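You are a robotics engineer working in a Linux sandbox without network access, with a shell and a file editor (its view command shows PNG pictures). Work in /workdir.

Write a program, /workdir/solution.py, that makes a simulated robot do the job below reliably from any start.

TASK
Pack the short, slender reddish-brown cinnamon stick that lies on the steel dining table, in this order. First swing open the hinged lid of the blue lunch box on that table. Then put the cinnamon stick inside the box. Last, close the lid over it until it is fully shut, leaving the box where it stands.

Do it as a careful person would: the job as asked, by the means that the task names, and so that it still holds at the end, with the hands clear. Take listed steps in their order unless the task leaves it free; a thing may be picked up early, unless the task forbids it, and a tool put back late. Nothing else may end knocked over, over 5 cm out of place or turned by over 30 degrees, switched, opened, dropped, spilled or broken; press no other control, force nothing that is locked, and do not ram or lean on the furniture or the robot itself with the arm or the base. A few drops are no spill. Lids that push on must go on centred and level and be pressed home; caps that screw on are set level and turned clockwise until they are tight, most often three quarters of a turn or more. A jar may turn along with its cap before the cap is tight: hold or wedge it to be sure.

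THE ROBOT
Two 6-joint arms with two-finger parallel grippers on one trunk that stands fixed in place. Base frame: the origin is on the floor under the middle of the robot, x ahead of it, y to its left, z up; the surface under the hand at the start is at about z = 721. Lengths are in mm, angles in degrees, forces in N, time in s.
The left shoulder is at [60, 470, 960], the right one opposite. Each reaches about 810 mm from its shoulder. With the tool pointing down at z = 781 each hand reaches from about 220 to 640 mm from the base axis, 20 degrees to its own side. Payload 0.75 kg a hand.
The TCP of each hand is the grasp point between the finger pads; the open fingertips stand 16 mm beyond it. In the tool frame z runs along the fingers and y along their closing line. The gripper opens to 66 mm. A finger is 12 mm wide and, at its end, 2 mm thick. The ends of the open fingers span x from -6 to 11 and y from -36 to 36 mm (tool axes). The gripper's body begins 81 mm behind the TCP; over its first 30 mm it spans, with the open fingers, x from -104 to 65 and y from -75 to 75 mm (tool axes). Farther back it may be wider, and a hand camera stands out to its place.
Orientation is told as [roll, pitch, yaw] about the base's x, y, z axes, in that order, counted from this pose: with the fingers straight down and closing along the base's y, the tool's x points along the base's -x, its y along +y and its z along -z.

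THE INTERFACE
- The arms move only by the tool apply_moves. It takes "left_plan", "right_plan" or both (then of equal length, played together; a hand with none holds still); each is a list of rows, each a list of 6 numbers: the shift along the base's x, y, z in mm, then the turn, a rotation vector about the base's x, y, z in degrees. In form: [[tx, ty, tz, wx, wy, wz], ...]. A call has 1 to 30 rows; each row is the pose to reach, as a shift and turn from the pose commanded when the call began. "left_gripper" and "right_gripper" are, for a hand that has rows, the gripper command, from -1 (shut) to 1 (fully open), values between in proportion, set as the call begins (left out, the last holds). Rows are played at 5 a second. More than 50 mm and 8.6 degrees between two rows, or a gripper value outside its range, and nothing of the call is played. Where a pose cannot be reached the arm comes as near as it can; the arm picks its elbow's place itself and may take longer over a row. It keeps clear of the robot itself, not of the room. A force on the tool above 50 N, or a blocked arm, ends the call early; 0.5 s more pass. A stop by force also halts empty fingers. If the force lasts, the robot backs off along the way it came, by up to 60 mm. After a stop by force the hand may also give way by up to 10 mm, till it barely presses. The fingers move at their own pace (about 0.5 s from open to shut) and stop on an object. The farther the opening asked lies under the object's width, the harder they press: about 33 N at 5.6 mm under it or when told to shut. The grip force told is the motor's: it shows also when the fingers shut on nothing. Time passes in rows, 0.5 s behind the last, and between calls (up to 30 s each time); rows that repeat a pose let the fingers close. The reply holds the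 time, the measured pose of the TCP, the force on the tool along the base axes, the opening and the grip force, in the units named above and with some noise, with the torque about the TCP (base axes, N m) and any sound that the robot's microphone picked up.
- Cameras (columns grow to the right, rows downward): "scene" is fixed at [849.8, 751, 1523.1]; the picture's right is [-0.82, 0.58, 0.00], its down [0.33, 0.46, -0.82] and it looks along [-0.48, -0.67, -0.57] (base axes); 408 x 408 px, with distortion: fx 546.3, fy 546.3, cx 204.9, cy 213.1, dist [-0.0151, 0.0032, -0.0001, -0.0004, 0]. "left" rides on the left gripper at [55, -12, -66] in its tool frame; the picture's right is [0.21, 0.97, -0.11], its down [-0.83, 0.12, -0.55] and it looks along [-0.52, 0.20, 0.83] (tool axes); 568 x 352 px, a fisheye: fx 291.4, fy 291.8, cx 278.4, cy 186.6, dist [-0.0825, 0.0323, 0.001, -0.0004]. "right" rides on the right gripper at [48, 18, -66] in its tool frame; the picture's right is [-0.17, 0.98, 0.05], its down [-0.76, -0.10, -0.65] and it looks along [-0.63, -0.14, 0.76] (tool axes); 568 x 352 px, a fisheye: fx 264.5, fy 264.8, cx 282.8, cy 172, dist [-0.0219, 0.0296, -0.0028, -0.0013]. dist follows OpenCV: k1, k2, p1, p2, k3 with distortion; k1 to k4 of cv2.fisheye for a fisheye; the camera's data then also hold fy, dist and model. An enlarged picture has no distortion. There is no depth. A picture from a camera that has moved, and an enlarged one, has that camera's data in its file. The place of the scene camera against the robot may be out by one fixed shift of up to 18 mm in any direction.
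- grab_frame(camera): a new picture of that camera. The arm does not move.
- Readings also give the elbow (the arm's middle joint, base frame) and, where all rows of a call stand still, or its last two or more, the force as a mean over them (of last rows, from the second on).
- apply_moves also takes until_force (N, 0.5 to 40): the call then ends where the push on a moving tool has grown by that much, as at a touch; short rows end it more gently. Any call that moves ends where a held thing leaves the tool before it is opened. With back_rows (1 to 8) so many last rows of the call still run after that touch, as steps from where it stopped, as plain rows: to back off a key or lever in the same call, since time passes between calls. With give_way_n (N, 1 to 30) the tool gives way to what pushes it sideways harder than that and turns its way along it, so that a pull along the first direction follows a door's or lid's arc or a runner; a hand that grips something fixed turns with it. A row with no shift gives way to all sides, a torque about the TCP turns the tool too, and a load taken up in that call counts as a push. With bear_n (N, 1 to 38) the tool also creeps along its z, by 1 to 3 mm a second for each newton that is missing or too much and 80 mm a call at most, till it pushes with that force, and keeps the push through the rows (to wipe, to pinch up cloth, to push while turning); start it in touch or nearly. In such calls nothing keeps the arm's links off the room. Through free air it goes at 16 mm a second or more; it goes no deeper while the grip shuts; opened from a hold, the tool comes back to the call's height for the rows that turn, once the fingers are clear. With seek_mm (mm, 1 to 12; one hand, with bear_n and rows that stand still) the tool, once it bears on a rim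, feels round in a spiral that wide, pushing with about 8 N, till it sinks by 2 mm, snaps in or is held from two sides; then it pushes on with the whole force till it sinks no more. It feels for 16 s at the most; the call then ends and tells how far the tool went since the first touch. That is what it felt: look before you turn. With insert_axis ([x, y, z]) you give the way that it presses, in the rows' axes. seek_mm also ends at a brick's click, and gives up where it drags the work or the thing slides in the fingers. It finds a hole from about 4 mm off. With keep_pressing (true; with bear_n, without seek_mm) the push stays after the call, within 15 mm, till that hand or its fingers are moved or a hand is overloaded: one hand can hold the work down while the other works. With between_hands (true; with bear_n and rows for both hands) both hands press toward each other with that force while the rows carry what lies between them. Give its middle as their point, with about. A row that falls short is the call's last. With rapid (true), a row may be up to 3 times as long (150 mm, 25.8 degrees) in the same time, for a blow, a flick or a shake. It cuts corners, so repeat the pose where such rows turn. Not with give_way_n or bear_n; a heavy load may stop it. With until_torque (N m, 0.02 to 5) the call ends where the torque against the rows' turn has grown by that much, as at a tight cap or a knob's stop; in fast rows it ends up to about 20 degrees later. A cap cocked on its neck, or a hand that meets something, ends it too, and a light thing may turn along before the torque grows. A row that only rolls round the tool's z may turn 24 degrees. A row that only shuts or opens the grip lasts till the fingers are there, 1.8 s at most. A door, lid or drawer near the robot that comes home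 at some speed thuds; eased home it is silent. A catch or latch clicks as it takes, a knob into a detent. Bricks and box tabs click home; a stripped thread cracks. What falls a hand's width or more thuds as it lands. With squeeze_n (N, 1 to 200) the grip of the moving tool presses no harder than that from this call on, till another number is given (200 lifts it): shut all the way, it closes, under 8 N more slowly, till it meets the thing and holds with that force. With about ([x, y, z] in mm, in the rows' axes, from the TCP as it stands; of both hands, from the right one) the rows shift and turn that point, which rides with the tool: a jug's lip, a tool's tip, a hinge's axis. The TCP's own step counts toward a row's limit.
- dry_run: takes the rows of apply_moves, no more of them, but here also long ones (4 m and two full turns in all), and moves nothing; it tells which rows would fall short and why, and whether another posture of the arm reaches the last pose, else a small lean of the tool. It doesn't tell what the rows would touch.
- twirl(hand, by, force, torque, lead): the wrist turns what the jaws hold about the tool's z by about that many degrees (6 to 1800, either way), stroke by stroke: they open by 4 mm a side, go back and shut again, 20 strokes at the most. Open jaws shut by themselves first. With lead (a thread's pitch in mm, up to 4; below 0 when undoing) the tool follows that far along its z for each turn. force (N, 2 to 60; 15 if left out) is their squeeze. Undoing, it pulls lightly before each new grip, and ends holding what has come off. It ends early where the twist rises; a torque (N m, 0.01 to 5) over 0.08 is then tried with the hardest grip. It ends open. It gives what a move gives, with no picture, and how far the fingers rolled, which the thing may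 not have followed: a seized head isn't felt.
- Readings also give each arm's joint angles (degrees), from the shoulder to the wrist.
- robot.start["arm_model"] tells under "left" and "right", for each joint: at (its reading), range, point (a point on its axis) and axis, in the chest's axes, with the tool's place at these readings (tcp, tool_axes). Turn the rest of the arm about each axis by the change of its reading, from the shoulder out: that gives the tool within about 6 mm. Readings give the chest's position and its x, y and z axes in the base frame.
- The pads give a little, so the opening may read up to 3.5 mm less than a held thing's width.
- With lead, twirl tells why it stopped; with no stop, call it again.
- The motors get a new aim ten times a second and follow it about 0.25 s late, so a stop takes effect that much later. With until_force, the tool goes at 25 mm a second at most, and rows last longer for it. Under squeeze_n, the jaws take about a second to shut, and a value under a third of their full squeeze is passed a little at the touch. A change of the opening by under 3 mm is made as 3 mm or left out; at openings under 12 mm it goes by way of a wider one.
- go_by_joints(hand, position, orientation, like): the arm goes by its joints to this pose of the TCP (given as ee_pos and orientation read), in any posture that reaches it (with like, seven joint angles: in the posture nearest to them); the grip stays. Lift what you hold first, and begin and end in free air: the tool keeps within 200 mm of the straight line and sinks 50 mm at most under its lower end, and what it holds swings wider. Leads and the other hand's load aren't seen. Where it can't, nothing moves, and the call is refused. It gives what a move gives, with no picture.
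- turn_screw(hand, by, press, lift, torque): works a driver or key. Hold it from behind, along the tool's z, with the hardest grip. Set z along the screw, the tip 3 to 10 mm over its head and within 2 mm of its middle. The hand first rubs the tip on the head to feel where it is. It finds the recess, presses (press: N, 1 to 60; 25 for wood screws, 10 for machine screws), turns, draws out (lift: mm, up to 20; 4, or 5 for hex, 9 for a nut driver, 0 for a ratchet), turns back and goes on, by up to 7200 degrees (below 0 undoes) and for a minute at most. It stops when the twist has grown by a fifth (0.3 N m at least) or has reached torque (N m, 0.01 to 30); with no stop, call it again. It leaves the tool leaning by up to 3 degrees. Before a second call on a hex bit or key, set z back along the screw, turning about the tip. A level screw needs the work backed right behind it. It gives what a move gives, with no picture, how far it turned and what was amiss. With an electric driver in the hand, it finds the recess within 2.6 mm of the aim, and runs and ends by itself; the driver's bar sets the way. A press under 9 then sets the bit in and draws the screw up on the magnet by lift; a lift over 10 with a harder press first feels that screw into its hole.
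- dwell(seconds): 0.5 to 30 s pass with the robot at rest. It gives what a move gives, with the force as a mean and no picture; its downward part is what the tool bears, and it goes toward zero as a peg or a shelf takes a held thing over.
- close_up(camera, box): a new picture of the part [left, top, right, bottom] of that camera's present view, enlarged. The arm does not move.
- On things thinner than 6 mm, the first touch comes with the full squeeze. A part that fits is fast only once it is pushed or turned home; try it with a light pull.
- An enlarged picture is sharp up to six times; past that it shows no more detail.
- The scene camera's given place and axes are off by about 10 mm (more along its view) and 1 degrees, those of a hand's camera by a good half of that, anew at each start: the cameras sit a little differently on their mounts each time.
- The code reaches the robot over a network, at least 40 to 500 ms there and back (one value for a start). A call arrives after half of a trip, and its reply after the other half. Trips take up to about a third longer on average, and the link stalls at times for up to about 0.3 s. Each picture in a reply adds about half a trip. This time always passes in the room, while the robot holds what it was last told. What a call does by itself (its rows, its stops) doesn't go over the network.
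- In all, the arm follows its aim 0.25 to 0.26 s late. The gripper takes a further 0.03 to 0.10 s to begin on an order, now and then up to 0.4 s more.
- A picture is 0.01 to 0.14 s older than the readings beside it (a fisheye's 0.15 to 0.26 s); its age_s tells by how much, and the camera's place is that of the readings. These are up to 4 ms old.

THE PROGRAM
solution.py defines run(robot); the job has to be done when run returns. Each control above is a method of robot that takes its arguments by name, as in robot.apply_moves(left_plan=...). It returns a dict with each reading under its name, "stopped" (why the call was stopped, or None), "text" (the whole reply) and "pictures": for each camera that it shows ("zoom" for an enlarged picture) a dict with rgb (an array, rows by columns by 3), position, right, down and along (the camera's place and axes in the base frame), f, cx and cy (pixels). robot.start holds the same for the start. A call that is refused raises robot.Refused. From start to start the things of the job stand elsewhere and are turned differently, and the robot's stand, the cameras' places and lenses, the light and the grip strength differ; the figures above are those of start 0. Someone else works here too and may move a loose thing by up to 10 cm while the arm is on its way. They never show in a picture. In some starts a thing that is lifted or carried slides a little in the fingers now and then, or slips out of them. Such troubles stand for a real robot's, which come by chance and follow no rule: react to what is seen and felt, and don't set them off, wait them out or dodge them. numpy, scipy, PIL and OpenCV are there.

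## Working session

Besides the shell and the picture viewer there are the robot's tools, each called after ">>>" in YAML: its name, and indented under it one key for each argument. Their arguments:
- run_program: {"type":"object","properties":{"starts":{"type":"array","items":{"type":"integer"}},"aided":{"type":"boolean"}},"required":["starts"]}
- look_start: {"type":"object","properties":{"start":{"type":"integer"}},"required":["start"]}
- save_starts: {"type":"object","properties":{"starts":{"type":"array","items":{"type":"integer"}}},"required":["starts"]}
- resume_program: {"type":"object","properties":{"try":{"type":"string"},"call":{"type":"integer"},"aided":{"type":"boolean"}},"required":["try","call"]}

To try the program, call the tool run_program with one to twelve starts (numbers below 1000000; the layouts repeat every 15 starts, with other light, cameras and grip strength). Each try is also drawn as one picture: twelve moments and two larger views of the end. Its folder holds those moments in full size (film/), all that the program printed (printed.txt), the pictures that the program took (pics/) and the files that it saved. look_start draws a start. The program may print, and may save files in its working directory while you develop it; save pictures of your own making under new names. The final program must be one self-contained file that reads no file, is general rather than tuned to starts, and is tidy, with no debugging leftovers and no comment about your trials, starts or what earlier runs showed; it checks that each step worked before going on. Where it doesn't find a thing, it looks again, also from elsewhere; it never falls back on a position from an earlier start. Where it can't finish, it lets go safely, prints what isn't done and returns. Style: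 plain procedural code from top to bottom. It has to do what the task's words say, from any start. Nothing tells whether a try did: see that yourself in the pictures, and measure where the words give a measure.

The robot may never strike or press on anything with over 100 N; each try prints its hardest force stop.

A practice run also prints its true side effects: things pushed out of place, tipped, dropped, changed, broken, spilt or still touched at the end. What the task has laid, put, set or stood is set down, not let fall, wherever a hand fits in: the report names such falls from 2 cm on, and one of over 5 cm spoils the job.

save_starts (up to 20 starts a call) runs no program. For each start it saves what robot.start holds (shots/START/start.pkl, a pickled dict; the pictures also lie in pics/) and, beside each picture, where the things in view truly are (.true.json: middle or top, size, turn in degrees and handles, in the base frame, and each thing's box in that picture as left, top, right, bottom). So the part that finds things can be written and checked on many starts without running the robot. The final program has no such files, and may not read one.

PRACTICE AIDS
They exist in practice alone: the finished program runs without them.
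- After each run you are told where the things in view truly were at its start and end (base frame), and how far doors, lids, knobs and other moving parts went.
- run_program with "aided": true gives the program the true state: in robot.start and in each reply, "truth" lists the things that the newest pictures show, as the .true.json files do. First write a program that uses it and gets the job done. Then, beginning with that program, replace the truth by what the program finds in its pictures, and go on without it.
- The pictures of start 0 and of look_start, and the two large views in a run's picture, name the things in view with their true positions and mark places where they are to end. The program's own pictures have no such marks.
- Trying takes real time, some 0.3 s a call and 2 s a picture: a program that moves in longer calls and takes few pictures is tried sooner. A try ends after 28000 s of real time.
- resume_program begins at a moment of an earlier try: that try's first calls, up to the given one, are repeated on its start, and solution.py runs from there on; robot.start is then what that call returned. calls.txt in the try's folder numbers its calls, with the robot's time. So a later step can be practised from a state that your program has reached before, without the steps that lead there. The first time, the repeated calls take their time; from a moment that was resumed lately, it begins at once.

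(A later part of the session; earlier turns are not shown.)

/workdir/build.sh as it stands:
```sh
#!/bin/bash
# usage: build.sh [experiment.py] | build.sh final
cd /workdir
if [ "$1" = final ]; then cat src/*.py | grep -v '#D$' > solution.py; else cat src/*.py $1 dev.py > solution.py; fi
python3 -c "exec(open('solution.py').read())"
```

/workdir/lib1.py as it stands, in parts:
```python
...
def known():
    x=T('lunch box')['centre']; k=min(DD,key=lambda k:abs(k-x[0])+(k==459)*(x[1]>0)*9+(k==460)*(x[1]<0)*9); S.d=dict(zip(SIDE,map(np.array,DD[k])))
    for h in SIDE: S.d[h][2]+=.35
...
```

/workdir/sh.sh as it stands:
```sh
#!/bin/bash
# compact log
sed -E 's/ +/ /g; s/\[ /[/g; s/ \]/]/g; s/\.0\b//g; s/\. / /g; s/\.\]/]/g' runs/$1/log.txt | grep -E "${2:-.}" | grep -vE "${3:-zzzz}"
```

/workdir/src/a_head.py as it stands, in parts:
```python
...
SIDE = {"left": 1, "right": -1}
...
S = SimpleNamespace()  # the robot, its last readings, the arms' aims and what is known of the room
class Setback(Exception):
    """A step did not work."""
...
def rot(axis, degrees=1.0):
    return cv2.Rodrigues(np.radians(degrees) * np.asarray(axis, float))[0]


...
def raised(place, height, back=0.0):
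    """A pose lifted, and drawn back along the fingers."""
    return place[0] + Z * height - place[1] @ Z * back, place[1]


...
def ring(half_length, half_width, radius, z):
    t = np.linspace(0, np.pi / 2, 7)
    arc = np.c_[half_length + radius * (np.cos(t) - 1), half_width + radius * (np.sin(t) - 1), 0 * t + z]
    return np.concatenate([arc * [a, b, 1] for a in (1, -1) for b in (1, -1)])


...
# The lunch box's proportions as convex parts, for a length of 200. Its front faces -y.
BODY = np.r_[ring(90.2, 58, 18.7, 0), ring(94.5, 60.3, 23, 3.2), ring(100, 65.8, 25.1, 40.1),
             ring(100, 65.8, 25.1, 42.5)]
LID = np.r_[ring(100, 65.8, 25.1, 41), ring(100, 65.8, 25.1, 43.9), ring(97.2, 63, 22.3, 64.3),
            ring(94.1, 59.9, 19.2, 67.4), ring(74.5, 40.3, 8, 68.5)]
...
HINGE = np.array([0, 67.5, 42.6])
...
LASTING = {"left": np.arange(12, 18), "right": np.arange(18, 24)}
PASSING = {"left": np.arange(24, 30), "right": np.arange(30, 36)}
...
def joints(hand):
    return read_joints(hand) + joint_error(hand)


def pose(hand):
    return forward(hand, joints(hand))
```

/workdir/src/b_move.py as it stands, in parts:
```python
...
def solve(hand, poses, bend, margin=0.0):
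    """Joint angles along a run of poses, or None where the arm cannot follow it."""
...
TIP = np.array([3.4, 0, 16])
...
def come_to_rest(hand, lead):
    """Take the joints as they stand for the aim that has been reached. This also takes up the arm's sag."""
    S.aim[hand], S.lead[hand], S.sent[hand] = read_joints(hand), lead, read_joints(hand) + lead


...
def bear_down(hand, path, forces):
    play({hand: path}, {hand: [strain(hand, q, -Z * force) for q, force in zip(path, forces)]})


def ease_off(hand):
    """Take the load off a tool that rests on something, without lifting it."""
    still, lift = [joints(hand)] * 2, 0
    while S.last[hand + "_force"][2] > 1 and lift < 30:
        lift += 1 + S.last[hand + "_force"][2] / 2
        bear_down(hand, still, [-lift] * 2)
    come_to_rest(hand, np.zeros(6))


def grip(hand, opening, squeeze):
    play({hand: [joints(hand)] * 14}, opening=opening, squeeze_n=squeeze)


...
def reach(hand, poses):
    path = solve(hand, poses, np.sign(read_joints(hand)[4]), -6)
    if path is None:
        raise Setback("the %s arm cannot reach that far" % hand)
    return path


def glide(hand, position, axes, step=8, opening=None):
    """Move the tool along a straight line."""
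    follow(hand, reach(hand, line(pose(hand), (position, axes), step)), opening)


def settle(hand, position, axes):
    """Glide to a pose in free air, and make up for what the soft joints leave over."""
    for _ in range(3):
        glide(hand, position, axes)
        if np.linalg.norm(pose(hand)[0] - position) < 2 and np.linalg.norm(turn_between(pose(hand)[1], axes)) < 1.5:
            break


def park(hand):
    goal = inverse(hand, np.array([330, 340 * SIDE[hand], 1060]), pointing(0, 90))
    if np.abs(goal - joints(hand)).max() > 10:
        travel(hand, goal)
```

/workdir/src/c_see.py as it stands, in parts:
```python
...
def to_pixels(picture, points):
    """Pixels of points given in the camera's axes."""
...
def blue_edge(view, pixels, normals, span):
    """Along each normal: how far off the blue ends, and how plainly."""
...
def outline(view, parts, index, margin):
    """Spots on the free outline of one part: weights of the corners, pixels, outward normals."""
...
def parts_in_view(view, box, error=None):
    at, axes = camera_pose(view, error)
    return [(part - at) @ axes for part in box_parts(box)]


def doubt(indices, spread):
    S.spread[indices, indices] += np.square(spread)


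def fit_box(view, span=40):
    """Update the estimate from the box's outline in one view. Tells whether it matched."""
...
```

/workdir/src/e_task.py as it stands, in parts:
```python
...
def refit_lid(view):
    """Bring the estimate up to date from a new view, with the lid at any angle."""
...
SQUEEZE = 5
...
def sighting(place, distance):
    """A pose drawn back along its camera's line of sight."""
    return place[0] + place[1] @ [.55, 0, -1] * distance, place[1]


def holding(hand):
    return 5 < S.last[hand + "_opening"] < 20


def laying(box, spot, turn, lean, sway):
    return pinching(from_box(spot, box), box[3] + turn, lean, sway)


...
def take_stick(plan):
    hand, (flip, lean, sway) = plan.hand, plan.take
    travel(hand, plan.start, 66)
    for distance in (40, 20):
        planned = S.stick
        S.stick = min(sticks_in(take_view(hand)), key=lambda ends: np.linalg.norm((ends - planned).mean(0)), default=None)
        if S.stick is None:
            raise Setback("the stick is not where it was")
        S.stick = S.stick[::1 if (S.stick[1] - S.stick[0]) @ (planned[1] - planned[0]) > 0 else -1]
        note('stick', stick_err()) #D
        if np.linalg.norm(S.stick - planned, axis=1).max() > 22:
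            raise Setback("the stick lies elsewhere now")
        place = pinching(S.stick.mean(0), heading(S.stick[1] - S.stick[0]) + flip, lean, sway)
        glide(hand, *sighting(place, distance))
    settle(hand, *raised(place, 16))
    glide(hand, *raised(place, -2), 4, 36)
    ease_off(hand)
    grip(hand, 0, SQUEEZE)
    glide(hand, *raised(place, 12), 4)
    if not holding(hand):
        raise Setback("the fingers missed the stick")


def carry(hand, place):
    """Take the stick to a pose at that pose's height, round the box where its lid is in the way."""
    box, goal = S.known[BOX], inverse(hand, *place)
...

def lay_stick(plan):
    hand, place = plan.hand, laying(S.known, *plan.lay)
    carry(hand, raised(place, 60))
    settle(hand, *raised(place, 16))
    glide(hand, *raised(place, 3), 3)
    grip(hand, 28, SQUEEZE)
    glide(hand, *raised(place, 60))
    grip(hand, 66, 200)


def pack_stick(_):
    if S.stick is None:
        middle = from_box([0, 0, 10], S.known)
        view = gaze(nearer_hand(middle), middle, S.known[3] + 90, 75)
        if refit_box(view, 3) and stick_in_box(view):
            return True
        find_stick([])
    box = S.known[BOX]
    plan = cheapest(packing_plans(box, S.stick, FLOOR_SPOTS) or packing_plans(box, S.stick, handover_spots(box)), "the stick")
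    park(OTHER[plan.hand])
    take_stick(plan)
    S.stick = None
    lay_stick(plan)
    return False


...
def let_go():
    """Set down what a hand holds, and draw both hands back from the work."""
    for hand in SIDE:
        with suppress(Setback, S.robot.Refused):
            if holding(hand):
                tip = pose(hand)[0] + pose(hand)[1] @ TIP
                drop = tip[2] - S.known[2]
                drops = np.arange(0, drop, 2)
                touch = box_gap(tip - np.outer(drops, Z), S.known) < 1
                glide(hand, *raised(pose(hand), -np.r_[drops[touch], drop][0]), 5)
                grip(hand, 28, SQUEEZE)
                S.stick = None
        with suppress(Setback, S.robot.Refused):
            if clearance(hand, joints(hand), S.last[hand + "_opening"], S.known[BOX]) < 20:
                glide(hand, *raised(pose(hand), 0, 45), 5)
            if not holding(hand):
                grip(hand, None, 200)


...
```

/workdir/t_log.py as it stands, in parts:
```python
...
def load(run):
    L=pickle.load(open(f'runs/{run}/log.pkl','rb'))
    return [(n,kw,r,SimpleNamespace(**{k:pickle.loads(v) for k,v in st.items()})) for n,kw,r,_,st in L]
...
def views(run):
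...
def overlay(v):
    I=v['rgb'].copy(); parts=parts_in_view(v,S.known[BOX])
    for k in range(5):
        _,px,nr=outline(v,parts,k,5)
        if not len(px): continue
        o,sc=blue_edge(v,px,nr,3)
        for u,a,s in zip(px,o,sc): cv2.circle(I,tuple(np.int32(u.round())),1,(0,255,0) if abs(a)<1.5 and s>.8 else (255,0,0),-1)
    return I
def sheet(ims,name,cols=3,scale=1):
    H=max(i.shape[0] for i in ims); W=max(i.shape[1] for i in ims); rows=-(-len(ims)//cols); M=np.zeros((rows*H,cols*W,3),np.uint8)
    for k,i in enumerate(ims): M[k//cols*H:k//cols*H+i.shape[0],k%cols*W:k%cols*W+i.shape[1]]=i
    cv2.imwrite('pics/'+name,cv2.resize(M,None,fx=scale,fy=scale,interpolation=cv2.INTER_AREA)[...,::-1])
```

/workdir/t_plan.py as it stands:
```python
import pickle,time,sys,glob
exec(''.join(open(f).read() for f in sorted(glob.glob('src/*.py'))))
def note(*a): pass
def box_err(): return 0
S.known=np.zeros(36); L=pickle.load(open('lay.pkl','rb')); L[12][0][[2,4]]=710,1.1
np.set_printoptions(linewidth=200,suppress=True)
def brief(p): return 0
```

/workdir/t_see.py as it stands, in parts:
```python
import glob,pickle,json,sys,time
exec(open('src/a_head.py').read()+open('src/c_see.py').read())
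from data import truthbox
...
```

```bash
cd /workdir && ./sh.sh 044_start5 "ease_off|take_stick|grip|SETBACK|^stick|carry|lay_stick" | sed -E 's/q \[[^]]*\] d5 [-0-9.]+ //; s/T \[[^]]*\] 0//' | cut -c1-150 | head -64
```

```text
stick [3.9 4 2.2]
#105 take_stick/travel l [396 26 885] e [-3.6 2.3 -9.4] F [-15 21 -1] 65.8  [312, -42, 717]
#106 take_stick/travel l [363 -36 817] e [1.4 1.5 -1.9] F [-16 27 0] 65.8  [312, -42, 717]
stick [2.5 -0.4 0.8]
#108 take_stick/glide l [332 -39 767] e [-1.2 3.3 -1] F [3 -4 4] 65.8  [312, -42, 717]
stick [2.5 -0.3 0.8]
#110 take_stick/glide l [321 -44 750] e [-1.5 -1.8 1.8] F [3 -3 4] 65.8  [312, -42, 717]
#113 take_stick/glide l [310 -43 733] e [-1 -0.3 6.8] F [-1 2 4] 35.7  [312, -42, 717]
#114 ease_off/bear_down l [310 -42 732] e [0 0.2 -0.8] F [-9 19 5] 35.7  [312, -42, 717]
#115 ease_off/bear_down l [311 -44 734] e [0.9 -1.6 1.4] F [0 0 0] 35.7  [312, -42, 717]
#116 take_stick/grip l [312 -45 735] e [1 -1.2 1.3] F [0 0 1] 9.9 5.6  [313, -45, 717]
#117 take_stick/glide l [313 -43 742] e [2.1 -0.8 2.2] F [-1 2 0] 0 19.3 stopped in row 4 (left hand): the held thing left the tool; the commanded pos
SETBACK pack_stick stopped in row 4 (left hand): the held thing left the tool; the commanded pose is now the measured one
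#119 let_go/grip l [312 -43 779] e [-0 -0 0.1] F [0 0 -8] 0 19.6  
#120 let_go/grip r [331 -338 1071] e [0 0 0] F [4 1 3] 66.1  
#121 take_stick/travel l [362 -42 825] e [0.9 -0.6 7.2] F [-17 27 0] 66.1  [313, -43, 717]
stick [1.8 -0.4 0.8]
#123 take_stick/glide l [332 -42 765] e [-1.4 1.2 -2.7] F [4 -6 3] 66.1  [313, -43, 717]
stick [1.1 -0.4 0.8]
#125 take_stick/glide l [323 -43 750] e [1.7 0.6 2.3] F [3 -4 4] 66.1  [313, -43, 717]
#129 take_stick/glide l [313 -45 733] e [2.4 -1.6 7.7] F [-11 23 5] 36  [313, -43, 717]
#130 ease_off/bear_down l [315 -48 738] e [2.1 -3.4 4.2] F [0 -2 2] 36  [313, -43, 717]
#131 ease_off/bear_down l [315 -49 737] e [1.8 -3.8 3.8] F [5 -14 0] 36  [313, -43, 717]
#132 take_stick/grip l [316 -49 740] e [0.9 -0.3 2.3] F [0 0 1] 0 19.5  [313, -49, 717]
#133 take_stick/glide l [311 -43 737] e [0.6 0.8 -2.7] F [11 -20 -5] 0 19  [313, -47, 717]
SETBACK pack_stick the fingers missed the stick
#135 let_go/grip l [310 -44 777] e [0.6 -0.6 1.9] F [11 -23 -7] 0 18.6  
#136 let_go/grip r [331 -338 1071] e [0 0 0] F [4 1 3] 66.1  
#137 take_stick/travel l [362 -41 821] e [1.5 0.9 3.3] F [-17 29 0] 66.1  [312, -45, 717]
stick [2.7 -0.5 0.8]
#139 take_stick/glide l [329 -42 763] e [-3.8 2.4 -5.1] F [5 -9 2] 66.1  [312, -45, 717]
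stick [1.9 -0.6 0.8]
#141 take_stick/glide l [325 -46 754] e [3.6 -0.9 6.4] F [2 -4 4] 66.1  [312, -45, 717]
#144 take_stick/glide l [312 -45 731] e [1.5 0.6 5.6] F [3 -4 4] 36  [312, -45, 717]
#145 ease_off/bear_down l [312 -46 733] e [0.1 -0.8 1.1] F [-10 23 4] 36  [312, -45, 717]
#146 ease_off/bear_down l [313 -48 735] e [1.1 -2.5 3.5] F [-2 7 2] 36  [312, -45, 717]
#147 ease_off/bear_down l [313 -49 735] e [1.1 -3.7 3.1] F [4 -8 0] 36  [312, -45, 717]
#148 take_stick/grip l [313 -50 736] e [-0.6 -1 1.7] F [-7 14 0] 9.6 4.2  [312, -49, 717]
#149 take_stick/glide l [311 -47 741] e [0.1 -1.3 0.8] F [0 2 0] 0 18.9 stopped in row 4 (left hand): the held thing left the tool; the commanded pose
SETBACK pack_stick stopped in row 4 (left hand): the held thing left the tool; the commanded pose is now the measured one
#151 let_go/grip l [310 -47 779] e [0 0 0] F [5 -11 -7] 0 18.5  
#152 let_go/grip r [331 -338 1071] e [0 0 0] F [3 1 2] 66.1  
#153 take_stick/travel l [362 -46 823] e [1.7 -2.1 5] F [-16 28 0] 66.1  [312, -46, 717]
stick [2.7 -0.8 0.8]
#155 take_stick/glide l [331 -41 759] e [-2.8 5.4 -8.8] F [9 -16 -1] 66.1  [312, -46, 717]
stick [1.7 -0.2 0.8]
#157 take_stick/glide l [320 -48 755] e [-0.9 -1.8 6.8] F [6 -12 1] 66.1  [312, -46, 717]
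#159 take_stick/glide l [312 -50 737] e [1.3 -4.1 11.6] F [-3 6 5] 36  [312, -46, 717]
#160 ease_off/bear_down l [313 -54 740] e [1.4 -3.1 2.9] F [-6 14 2] 36  [312, -46, 717]
#161 ease_off/bear_down l [314 -54 740] e [1.9 -3.1 2.9] F [-7 14 2] 36  [312, -46, 717]
#162 ease_off/bear_down l [315 -56 742] e [3 -5.2 4.2] F [0 -1 0] 36  [312, -46, 717]
#163 take_stick/grip l [315 -55 742] e [0.2 0.4 0.1] F [-5 12 1] 0  [312, -46, 717]
#164 take_stick/glide l [311 -46 738] e [0.8 0.4 -1.5] F [9 -18 -6] 0  [312, -46, 717]
SETBACK pack_stick the fingers missed the stick
#166 let_go/grip l [310 -46 778] e [0 0 0] F [2 -5 -7] 0  
#167 let_go/grip r [331 -338 1071] e [0 0 0] F [3 1 3] 66.1  
#168 take_stick/travel l [360 -46 823] e [-0.1 -2.3 5.4] F [-16 28 0] 65.5  [312, -46, 717]
stick [1.9 -0.5 0.8]
#170 take_stick/glide l [331 -41 759] e [-1 4.4 -8.5] F [9 -16 0] 65.5  [312, -46, 717]
stick [1.9 -0.5 0.8]
#172 take_stick/glide l [321 -48 755] e [-0.7 -1.6 6.9] F [2 -4 2] 65.5  [312, -46, 717]
#174 take_stick/glide l [311 -49 733] e [0.2 -2.1 7.2] F [-8 20 7] 35.7  [312, -46, 717]
#175 ease_off/bear_down l [312 -52 736] e [1 -3.2 2.5] F [-8 17 2] 35.7  [312, -46, 717]
#176 ease_off/bear_down l [312 -53 736] e [1.3 -4.2 3.2] F [-6 15 0] 35.7  [312, -46, 717]
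```

```bash
cd /workdir && for k in 1 10 12; do ./sh.sh 044_start$k "ease_off|take_stick/g|grip|SETBACK|lay_stick" | sed -E 's/q \[[^]]*\] d5 [-0-9.]+ //; s/T \[[^]]*\] 0//' | cut -c1-110 | tail -n +3; echo; done; ./sh.sh 044_start12 "PLAN|SETBACK|LID|^fit|^stick|votes|cpu" | cut -c1-200
```

```text
#110 take_stick/glide r [272 31 740] e [1.6 -3 -0.4] F [-1 -4 7] 35.4  [262, 42, 729]
#111 ease_off/bear_down r [273 35 742] e [0.6 3.2 2.6] F [-5 -13 2] 35.6  [262, 42, 729]
#112 ease_off/bear_down r [273 35 742] e [0.5 3.2 2.6] F [-7 -16 2] 35.6  [262, 42, 729]
#113 ease_off/bear_down r [273 36 743] e [1.2 4.6 3.3] F [2 5 0] 35.6  [262, 42, 729]
#114 take_stick/grip r [273 36 743] e [-0.8 -0.2 -0.4] F [0 0 0] 11.5 7.2  [263, 44, 729]
#115 take_stick/glide r [269 32 747] e [-1.6 -2.8 -7] F [7 18 -9] 11.5 7.3  [260, 40, 734]
#117 lay_stick/carry r [448 -71 811] e [-1 1.3 5.1] F [-1 -1 3] 11.5 7.4  [440, -63, 796]
#121 lay_stick/glide r [450 -71 754] e [0.8 1 5] F [-14 -16 4] 11.5 7.2  [442, -63, 739]
#122 lay_stick/grip r [451 -70 753] e [0.7 0.6 -0.5] F [-15 -17 4] 27.6  [440, -65, 733]
#123 lay_stick/glide r [448 -72 799] e [-0.9 -0.2 -6.4] F [0 0 -9] 27.6  [440, -65, 733]
#124 lay_stick/grip r [448 -72 800] e [-0.1 -0 0.5] F [0 -1 -8] 65.5  [440, -65, 733]

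#105 take_stick/glide r [425 68 751] e [3 2.8 10.9] F [-17 -28 13] 35.7  [419, 64, 732]
#106 ease_off/bear_down r [427 72 753] e [2 3.6 2.2] F [-12 -18 1] 36  [419, 64, 732]
#107 ease_off/bear_down r [429 76 760] e [3.4 7.2 8.7] F [0 0 2] 36  [419, 64, 732]
#108 ease_off/bear_down r [429 76 760] e [3.7 7.7 8.9] F [-8 -15 0] 36  [419, 64, 732]
#109 take_stick/grip r [430 78 764] e [1.2 2.3 3.7] F [7 11 0] 0 21.5 stopped in row 4 (right hand): the held 
SETBACK pack_stick stopped in row 4 (right hand): the held thing left the tool; the commanded pose is now the 
#110 let_go/grip l [334 338 1069] e [0 -0.1 0] F [0 -2 2] 66.1  
#112 let_go/grip r [417 65 797] e [0 0 0] F [16 25 -7] 0 21.9  
#115 take_stick/glide r [394 43 776] e [-1.6 0.1 3.7] F [-12 -20 2] 65.8  [417, 63, 732]
#117 take_stick/glide r [408 54 757] e [-0.1 0.8 -0.4] F [-14 -22 4] 65.8  [417, 63, 732]
#119 take_stick/glide r [424 67 751] e [3.2 1.8 11] F [-18 -28 15] 35.3  [417, 63, 732]
#120 ease_off/bear_down r [427 72 756] e [2.7 4.6 4.4] F [-13 -20 4] 35.7  [417, 63, 732]
#121 ease_off/bear_down r [429 74 758] e [4.7 6.9 6.2] F [-7 -11 0] 35.7  [417, 63, 732]
#122 take_stick/grip r [429 74 758] e [0.2 0.1 -0.1] F [-1 -1 0] 10.8 5.7  [419, 63, 732]
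#123 take_stick/glide r [420 64 756] e [-0.8 -0.9 1.2] F [16 26 -4] 10.8 6.1  [410, 53, 732]
#128 lay_stick/glide r [574 -128 757] e [2.4 1.4 6.7] F [2 3 8] 11.2 5.9  [564, -114, 736]
#129 lay_stick/grip r [574 -128 758] e [0.1 -0.1 0.6] F [-12 -10 2] 27.6  [564, -114, 736]
#130 lay_stick/glide r [569 -132 793] e [-2.5 -2.4 -14.5] F [4 3 -9] 28  [562, -115, 736]
#131 lay_stick/grip r [568 -131 795] e [-0.6 0.5 1.7] F [-1 -1 -6] 66.1  [562, -115, 736]

#43 let_go/grip r [493 -227 928] e [0.4 0.1 -0] F [-11 -4 0] 66  
#204 take_stick/glide r [315 -66 759] e [-2.8 -2.9 -5.5] F [5 9 -1] 66  [321, -83, 717]
#206 take_stick/glide r [321 -72 752] e [2 1.9 7.3] F [1 5 3] 66  [321, -83, 717]
#208 take_stick/glide r [322 -82 728] e [1.2 2.5 5] F [-9 -12 8] 35.8  [321, -83, 717]
#209 ease_off/bear_down r [324 -80 728] e [1.8 2.6 0.6] F [0 0 1] 36  [321, -83, 717]
#210 ease_off/bear_down r [325 -79 729] e [2.6 3.6 1.6] F [-6 -8 2] 36  [321, -83, 717]
#211 ease_off/bear_down r [325 -79 730] e [2.9 3.9 2] F [-3 -2 0] 36  [321, -83, 717]
#212 take_stick/grip r [326 -78 730] e [0.7 0.5 0.7] F [-6 -7 0] 12 3  [326, -82, 717]
#213 take_stick/glide r [320 -88 733] e [-0.7 -3 -3.9] F [9 13 -9] 9.8 3.7  [320, -93, 719]
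#215 lay_stick/carry r [550 -101 792] e [-1.9 1.6 -1.9] F [-7 -3 4] 9.8 3.5  [550, -101, 779]
#217 lay_stick/glide r [552 -103 738] e [0.3 0.4 1.3] F [-19 -13 5] 9.8 3.8  [552, -102, 725]
#218 lay_stick/grip r [552 -103 737] e [0.3 -0.4 -0.6] F [0 0 0] 27.8  [551, -103, 721]
#219 lay_stick/glide r [549 -106 781] e [-2.6 -3 -12.1] F [1 1 -9] 27.8  [551, -103, 721]
#220 lay_stick/grip r [551 -104 789] e [2.1 2.1 7.4] F [-3 -2 -6] 65.8  [551, -103, 721]

votes [-0.8 0 0 -0.5 0 0]
fit ['left', 'left', 'left', 'right', 'right', 'right'] [-1.5 -1.2 2 0.5 -1.5 -0.1] [-0 -0.1 -0.9 1.6 1.1 -1.8] [0.3 -0.1 0.4 -1.4 0.3 1.9]
SETBACK survey the cinnamon stick was not found
votes [-0.7 0 0 -0.3 0 0]
fit ['left', 'left', 'left', 'right', 'right', 'right'] [-3.4 6.9 -0.9 0.7 -1.6 0.3] [0 -0.2 -0.1 1.1 1.5 -1.7] [0.7 0.2 0.1 -1 -0.3 2]
stick [-4.9 7.6 -1.9]
LID 0.23 -0
PLAN the catch 9 {'cost': 31, 'front': 'right', 'rear': 'left', 'end': -1, 'dip': 40, 'behind': (-55, 80, 28, 0), 'front_start': [31, 29, 127, -43, -35, 55], 'rear_start': [34, 49, 82, 110, 26, -126]}
LID -0.59 -0
PLAN the catch 18 {'cost': 26, 'front': 'right', 'rear': 'left', 'end': -1, 'dip': 40, 'behind': (-33, 60, 42, 90), 'front_start': [24, 32, 119, -67, -39, 67], 'rear_start': [33, 57, 54, 49, 40, -162]
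LID 2.67 2.6
PLAN the lid's rim 182 {'cost': 21, 'prop': {'hand': 'right', 'spot': (0, -66, 90), 'lower': 1, 'shut': (-20, 30), 'wide': (0, -60), 'cost': 11}, 'fork': {'hand': 'left', 'spot': (-100, -25, 0), 'lowe
LID 23.47 22.2
LID 105.18 105
PLAN the stick 1 {'cost': 19, 'hand': 'right', 'take': (180, 0, 0), 'start': [61, 40, 77, -0, 63, 141], 'lay': (array([0 , -12 , 14.8]), 270, -12, 0)}
stick [0.1 1.2 -2.4]
stick [-0.8 1.3 -2.4]
LID 106.19 105
cpu 30.45
```

```bash
cd /workdir && ./sh.sh 044_start10 "check|^fit|^stick|PLAN the stick|#1[12][0-9]" | sed -E 's/ d5 [-0-9.]+ / /; s/T \[[^]]*\] 0//' | cut -c1-150
```

```text
fit ['left', 'left', 'left', 'right', 'right', 'right'] [-0.6 -1.1 -3.2 0 0.6 -0.1] [0.2 -0.2 0 -1.1 0.5 0.4] [-0.3 -0 0.1 -0.6 1.2 -0.2]
stick [-3.2 -2.5 -3.2]
check right True 0.99 [0.7 -1.7 -2.2 -0.1 0.5 -0.1] [-0.2 -0 0.1 -0.3 1.1 -0]
check left True 0.97 [0.1 -2 -1.7 0.4 0.4 -0] [0.1 -0.2 0.1 -1.2 0.5 0.1]
check right True 0.87 [-1.8 -2.1 -1.9 -0.1 0.4 -0.2] [-0.2 -0.1 0.1 -0.4 1.7 0.4]
check right True 0.99 [-1.3 -0.9 -1.8 -0.4 0.3 0.1] [-0.1 -0.2 0.1 -0.4 1.5 0.2]
check left True 0.89 [-2.2 -0.7 -1.4 0.1 0.3 -0.1] [0.2 -0.3 0.4 -0.9 0.9 0]
check right True 0.97 [-3.6 -0.7 -0.8 0 0.1 -0] [-0.2 -0.2 -0.1 -0.2 1.8 -0.2]
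check left True 0.9 [-0.5 -8.8 0.3 2 -0.1 2.4] [0.4 -0.3 -0 -0.9 0.6 1.2]
check right True 0.68 [1.7 1.3 -0.1 0.8 -0.2 -0.5] [-0.3 -0.6 0.1 -0 1.5 -0]
PLAN the stick 1 {'cost': 34, 'hand': 'right', 'take': (180, 20, 0), 'start': [60, 41, 80, -8, 40, 21], 'lay': (array([0., 0., 10]), 0, 20, 12)}
stick [4.9 3.4 -0.1]
stick [3.4 1.7 -0.1]
#110 let_go/grip l [334 338 1069] e [0 -0.1 0] q [25 -11 100 1 89 25] F [0 -2 2] 66.1  
#111 let_go/glide r [417 65 797] e [-0.7 -0.8 -8.2] q [58 57 51 -7 49 18] F [17 26 -6] 0 21.6  
#112 let_go/grip r [417 65 797] e [0 0 0] q [58 57 51 -7 49 18] F [16 25 -7] 0 21.9  
PLAN the stick 1 {'cost': 39, 'hand': 'right', 'take': (180, 20, 0), 'start': [60, 42, 78, -8, 42, 21], 'lay': (array([0., 0., 10]), 0, 20, 12)}
#113 take_stick/travel r [366 12 815] e [0.2 -0.7 5.4] q [60 41 78 -8 40 21] F [11 19 -5] 65.8  [417, 63, 732]
stick [4.3 3.1 -0.1]
#115 take_stick/glide r [394 43 776] e [-1.6 0.1 3.7] q [59 53 63 -7 43 20] F [-12 -20 2] 65.8  [417, 63, 732]
stick [4.3 2.4 -0.1]
#117 take_stick/glide r [408 54 757] e [-0.1 0.8 -0.4] q [58 60 54 -7 46 19] F [-14 -22 4] 65.8  [417, 63, 732]
#118 settle/glide r [421 66 757] e [-0.3 0.3 -1.2] q [58 64 45 -6 51 17] F [-16 -26 4] 65.8  [417, 63, 732]
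#119 take_stick/glide r [424 67 751] e [3.2 1.8 11] q [58 65 44 -7 50 18] F [-18 -28 15] 35.3  [417, 63, 732]
#120 ease_off/bear_down r [427 72 756] e [2.7 4.6 4.4] q [58 65 43 -7 49 18] F [-13 -20 4] 35.7  [417, 63, 732]
#121 ease_off/bear_down r [429 74 758] e [4.7 6.9 6.2] q [58 65 43 -7 49 18] F [-7 -11 0] 35.7  [417, 63, 732]
#122 take_stick/grip r [429 74 758] e [0.2 0.1 -0.1] q [58 65 43 -7 48 18] F [-1 -1 0] 10.8 5.7  [419, 63, 732]
#123 take_stick/glide r [420 64 756] e [-0.8 -0.9 1.2] q [58 64 46 -6 50 18] F [16 26 -4] 10.8 6.1  [410, 53, 732]
#124 carry/glide r [420 65 799] e [-0 0.6 -8.2] q [58 61 44 -6 56 17] F [1 0 -8] 10.8 5.5  [410, 54, 776]
#125 carry/travel r [570 -130 817] e [-0.9 -0.5 9.5] q [40 54 55 -23 58 89] F [-5 -5 2] 10.8 6.3  [562, -116, 792]
#126 settle/glide r [570 -128 766] e [-1.2 1.4 2] q [39 57 58 -21 49 90] F [2 3 4] 10.8 5.6  [562, -113, 740]
#127 settle/glide r [572 -130 764] e [1.2 -0.2 0.2] q [39 58 57 -22 50 90] F [-19 -16 5] 10.8 6  [564, -115, 739]
#128 lay_stick/glide r [574 -128 757] e [2.4 1.4 6.7] q [39 59 57 -22 48 90] F [2 3 8] 11.2 5.9  [564, -114, 736]
#129 lay_stick/grip r [574 -128 758] e [0.1 -0.1 0.6] q [39 59 57 -22 48 90] F [-12 -10 2] 27.6  [564, -114, 736]
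check right True 0.65 [-0.6 1.3 0.3 0 -0.5 -0.3] [-0.2 -0.6 0.2 0 1.2 -0.2]
check right True 0.72 [-2.1 2.1 0.2 0 -0.6 2] [-0.2 -0.7 0.3 0.2 1.6 -0.1]
```

```bash
cd /workdir && cat > t_o.py <<'E'
from t_log import *
ims=[]
for run in sys.argv[1:]:
    for k,v,T in views(run):
        if S.known[5]>90:
            refit_lid(v); print(run,k,S.match,S.known[5]); ims.append(cv2.resize(overlay(v),None,fx=1.6,fy=1.6)); break
sheet(ims,'a.png',2)
E
echo "def true_box(): return np.zeros(6)" >> t_plan.py; python3 t_o.py 044_start10 044_start1 044_start5 044_start12
```

```text
044_start10 98 0.6824034334763949 104.51795868074389
044_start1 101 0.7315789473684211 107.79195143996691
044_start5 103 0.75 106.34403629124976
044_start12 201 0.6994818652849741 105.17766568598594
```

View /workdir/pics/a.png

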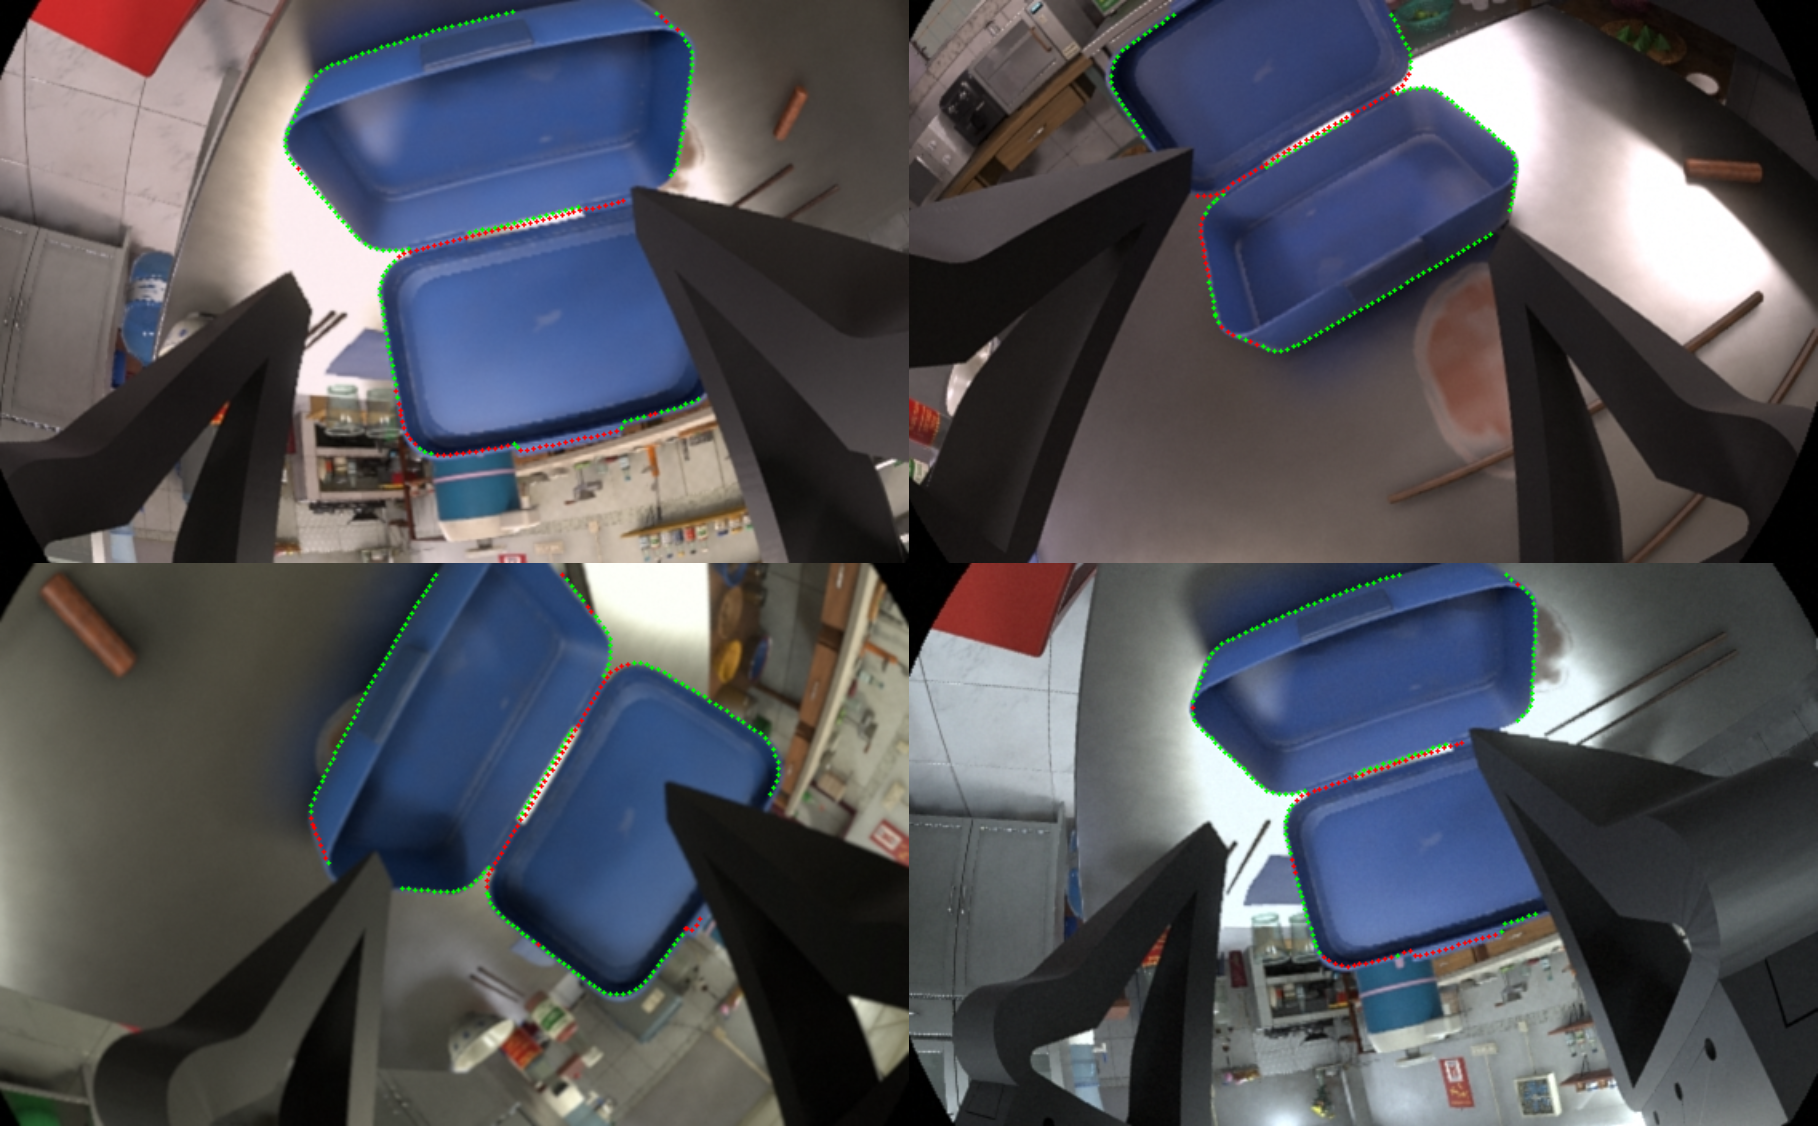

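```bash
cd /workdir && cat > t_o2.py <<'E'
from t_log import *
import t_plan, glob, copy
D=[]
for run in sorted(glob.glob('runs/04[234]_*')):
    for k,v,T in views(run[5:]):
        l=T.get('lunch box lid')
        if v['camera'] in SIDE and S.known[5]>90 and l and l['now']>104:
            S.known[5]=105; S.spread[5]=0; S.spread[:,5]=0; doubt([5],[.1]); doubt([0,1,2,3],[10,10,10,5]); doubt(LASTING[v['camera']],[.3]*6)
            if fit_box(v,25) and S.match>.6: D.append((v,S.known.copy(),dict(S.seat),T['lunch box']['size'][0]/200 if 'lunch box' in T else S.known[4]))
print(len(D))
def setp(p):
    t_plan.HINGE[:]=0,p[0],p[1]
    t_plan.LID[:28]=ring(p[4],p[5],25.1,p[2]); t_plan.BODY[84:]=ring(p[6],p[7],25.1,p[3])
p=np.array([67.5,42.6,41,42.5,100,65.8,100,65.8]); p0=p.copy()
st=[np.r_[k[:4],k[LASTING[v['camera']]]+k[PASSING[v['camera']]]] for v,k,_,_ in D]; st0=copy.deepcopy(st)
for it in range(6):
    H=np.eye(8)/4; g=(p-p0)/4; tot=[]
    for i,(v,k,seat,sc) in enumerate(D):
        S.seat=seat; setp(p); box=lambda s:np.r_[s[:4],k[4],105]
        parts=parts_in_view(v,box(st[i]),st[i][4:])
        w,px,nr=(np.concatenate(c) for c in zip(*[outline(v,parts,j,6) for j in range(5)]))
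        o,s=blue_edge(v,px,nr,3); edge=px+nr*o[:,None]
        def m(x):
            setp(x[:8]); return ((to_pixels(v,w@np.concatenate(parts_in_view(v,box(x[8:]),x[12:])))-edge)*nr).sum(1)
        x=np.r_[p,st[i]]; r=m(x); J=np.array([(m(x+e*1e-3)-r)*1e3 for e in np.eye(18)]).T
        t=(s>.8)/(1+(r/.7)**2); A=J.T*t@J; b=J.T@(t*r); P=np.diag([.01]*4+[2]*6); A[8:,8:]+=P; b[8:]+=P@(st[i]-st0[i])
        K=np.linalg.solve(A[8:,8:],np.c_[A[8:,:8],b[8:]]); H+=A[:8,:8]-A[:8,8:]@K[:,:8]; g+=b[:8]-A[:8,8:]@K[:,8]; D[i]=(v,k,seat,K); tot.append(np.minimum(np.abs(r[s>.8]),1.5).mean())
    dp=-np.linalg.solve(H,g); print(p.round(2),np.mean(tot)); p=p+dp
    for i,d in enumerate(D): st[i]=st[i]-d[3][:,8]-d[3][:,:8]@dp
print(np.sqrt(np.diag(np.linalg.inv(H))))
E
python3 t_o2.py
```

```text
73
[ 67.5  42.6  41.   42.5 100.   65.8 100.   65.8] 0.653474788465386
[68.08 41.65 40.89 41.31 99.68 65.09 99.79 65.91] 0.5761742195468228
[68.3  41.29 40.4  40.88 99.48 64.63 99.75 65.93] 0.5407079055513009
[68.57 40.88 40.01 40.58 99.44 64.82 99.69 65.91] 0.5290518640468433
[ 68.63  41.06  40.1   40.77  99.43  64.65 100.01  65.85] 0.5416253745970918
[68.62 40.78 39.85 40.39 99.28 64.72 99.74 65.85] 0.5301993607131608
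[0.11553387 0.13659514 0.22605602 0.13910492 0.08988498 0.12978698 0.13257486 0.07027552]
```

```bash
cd /workdir && python3 - <<'E'
from t_log import *
for run in ('044_start10','044_start1','044_start5','043_start2'):
    for k,v,T in views(run):
        if 'lunch box' in T and 'lunch box lid' in T: break
    b,l=T['lunch box'],T['lunch box lid']; s=b['size'][0]/200
    print(((np.array(l['pivot'])-[*b['centre'][:2],b['foot_top_z'][0]])@rot(Z,b['yaw'])/s).round(1), (np.array(b['size'])/s).round(1), b['foot_top_z'], {k:v for k,v in l.items() if k in('size','centre')})
E
sed -i 's/H=np.eye(8)\/4; g=(p-p0)\/4/W=np.r_[1e4,1e4,np.ones(6)\/4]; H=np.diag(W); g=(p-p0)*W/' t_o2.py; python3 t_o2.py
```

```text
[-0.4 67.3 41.8] [200.  131.6  40.9] [726.0, 772.0] {'centre': [543.0, -141.0, 797.0]}
[-0.6 68.4 42.2] [200.  131.7  41.2] [723.0, 764.0] {'centre': [508.0, -63.0, 786.0]}
[ 0.1 67.4 42.3] [200.  131.3  41.4] [710.0, 757.0] {'centre': [499.0, 86.0, 783.0]}
[-0.3 67.7 42.9] [200.  131.5  41.1] [721.0, 766.0] {'centre': [540.0, 90.0, 791.0]}
73
[ 67.5  42.6  41.   42.5 100.   65.8 100.   65.8] 0.653474788465386
[67.5  42.6  41.81 41.38 99.38 64.91 99.78 65.92] 0.5923090616440806
[67.51 42.6  41.58 40.86 98.89 64.14 99.76 65.98] 0.5606044766920243
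[67.51 42.6  41.52 40.59 98.77 63.77 99.77 66.01] 0.5501605035035588
[67.51 42.6  41.4  40.41 98.48 63.42 99.8  66.01] 0.5438047105374302
[ 67.52  42.6   41.35  40.25  98.41  63.31 100.14  66.04] 0.5505694940336542
[0.00978948 0.00994963 0.27909515 0.08354771 0.24281288 0.39039095 0.08062277 0.06199158]
```

```bash
cd /workdir && python3 - <<'E'
s=open('src/a_head.py').read()
s=s.replace('''ring(100, 65.8, 25.1, 40.1),
             ring(100, 65.8, 25.1, 42.5)]''','''ring(100, 65.8, 25.1, 40.8)]''')
s=s.replace("LID = np.r_[ring(100, 65.8, 25.1, 41),","LID = np.r_[ring(98.3, 63.3, 24, 41),")
open('src/a_head.py','w').write(s)
s=open('src/b_move.py').read()
a=s.index('def ease_off'); b=s.index('def grip(')
s=s[:a]+s[b:]
s=s.replace('''def park(''','''def load(hand):
    return S.last[hand + "_force"][2]


def touch_down(hand):
    """Lower the tool until it is felt to bear on something."""
    start, free = pose(hand), np.clip(load(hand), 7, 15)
    for drop in np.arange(2, start[0][2] - S.known[2] + 15, 2):
        bear_down(hand, reach(hand, [raised(start, -drop)] * 2), [0, 0])
        if load(hand) > free + 5:
            break


def ease_off(hand, force):
    """Take all but this force off a tool that bears on something."""
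    come_to_rest(hand, np.zeros(6))
    still, lift = [joints(hand)] * 2, 0
    while load(hand) > force and lift < 30:
        lift += .5 + (load(hand) - force) / 2
        bear_down(hand, still, [-lift] * 2)
    come_to_rest(hand, np.zeros(6))


def park(''')
open('src/b_move.py','w').write(s)
s=open('src/e_task.py').read()
a=s.index("        glide(hand, *sighting(place, distance))"); b=s.index("    if not holding(hand):\n        raise Setback(\"the fingers missed")
s=s[:a]+'''        glide(hand, *sighting(place, distance))
    grip(hand, 36, 200)
    settle(hand, *raised(place, 18))
    touch_down(hand)
    for force in (3, 0, -3):
        ease_off(hand, force)
        grip(hand, 0, SQUEEZE)
        if S.last[hand + "_opening"] < 16:
            break
        grip(hand, 36, 200)
    glide(hand, *raised(pose(hand), 20), 4)
'''+s[b:]
s=s.replace("for distance in (40, 20):","for distance in (45, 28):")
a=s.index("def lay_stick"); b=s.index("def pack_stick")
s=s[:a]+'''def set_down(hand):
    touch_down(hand)
    ease_off(hand, 0)
    grip(hand, 28, SQUEEZE)
    glide(hand, *raised(pose(hand), 60))
    grip(hand, 66, 200)


def lay_stick(plan):
    hand, place = plan.hand, laying(S.known, *plan.lay)
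    carry(hand, raised(place, 60))
    settle(hand, *raised(place, 18))
    set_down(hand)


'''+s[b:]
a=s.index("                tip = pose(hand)[0] + pose(hand)[1] @ TIP"); b=s.index("        with suppress(Setback, S.robot.Refused):\n            if clearance")
s=s[:a]+'''                S.stick = None
                set_down(hand)
'''+s[b:]
open('src/e_task.py','w').write(s)
E
./build.sh; python3 t_o.py 044_start10 044_start1 044_start5 044_start12
```

```text
044_start10 98 0.7656903765690377 103.32548451669714
044_start1 101 0.8756476683937824 108.48794675163172
044_start5 103 0.8414096916299559 106.64009610707653
044_start12 201 0.8418367346938775 103.57714350203621
```

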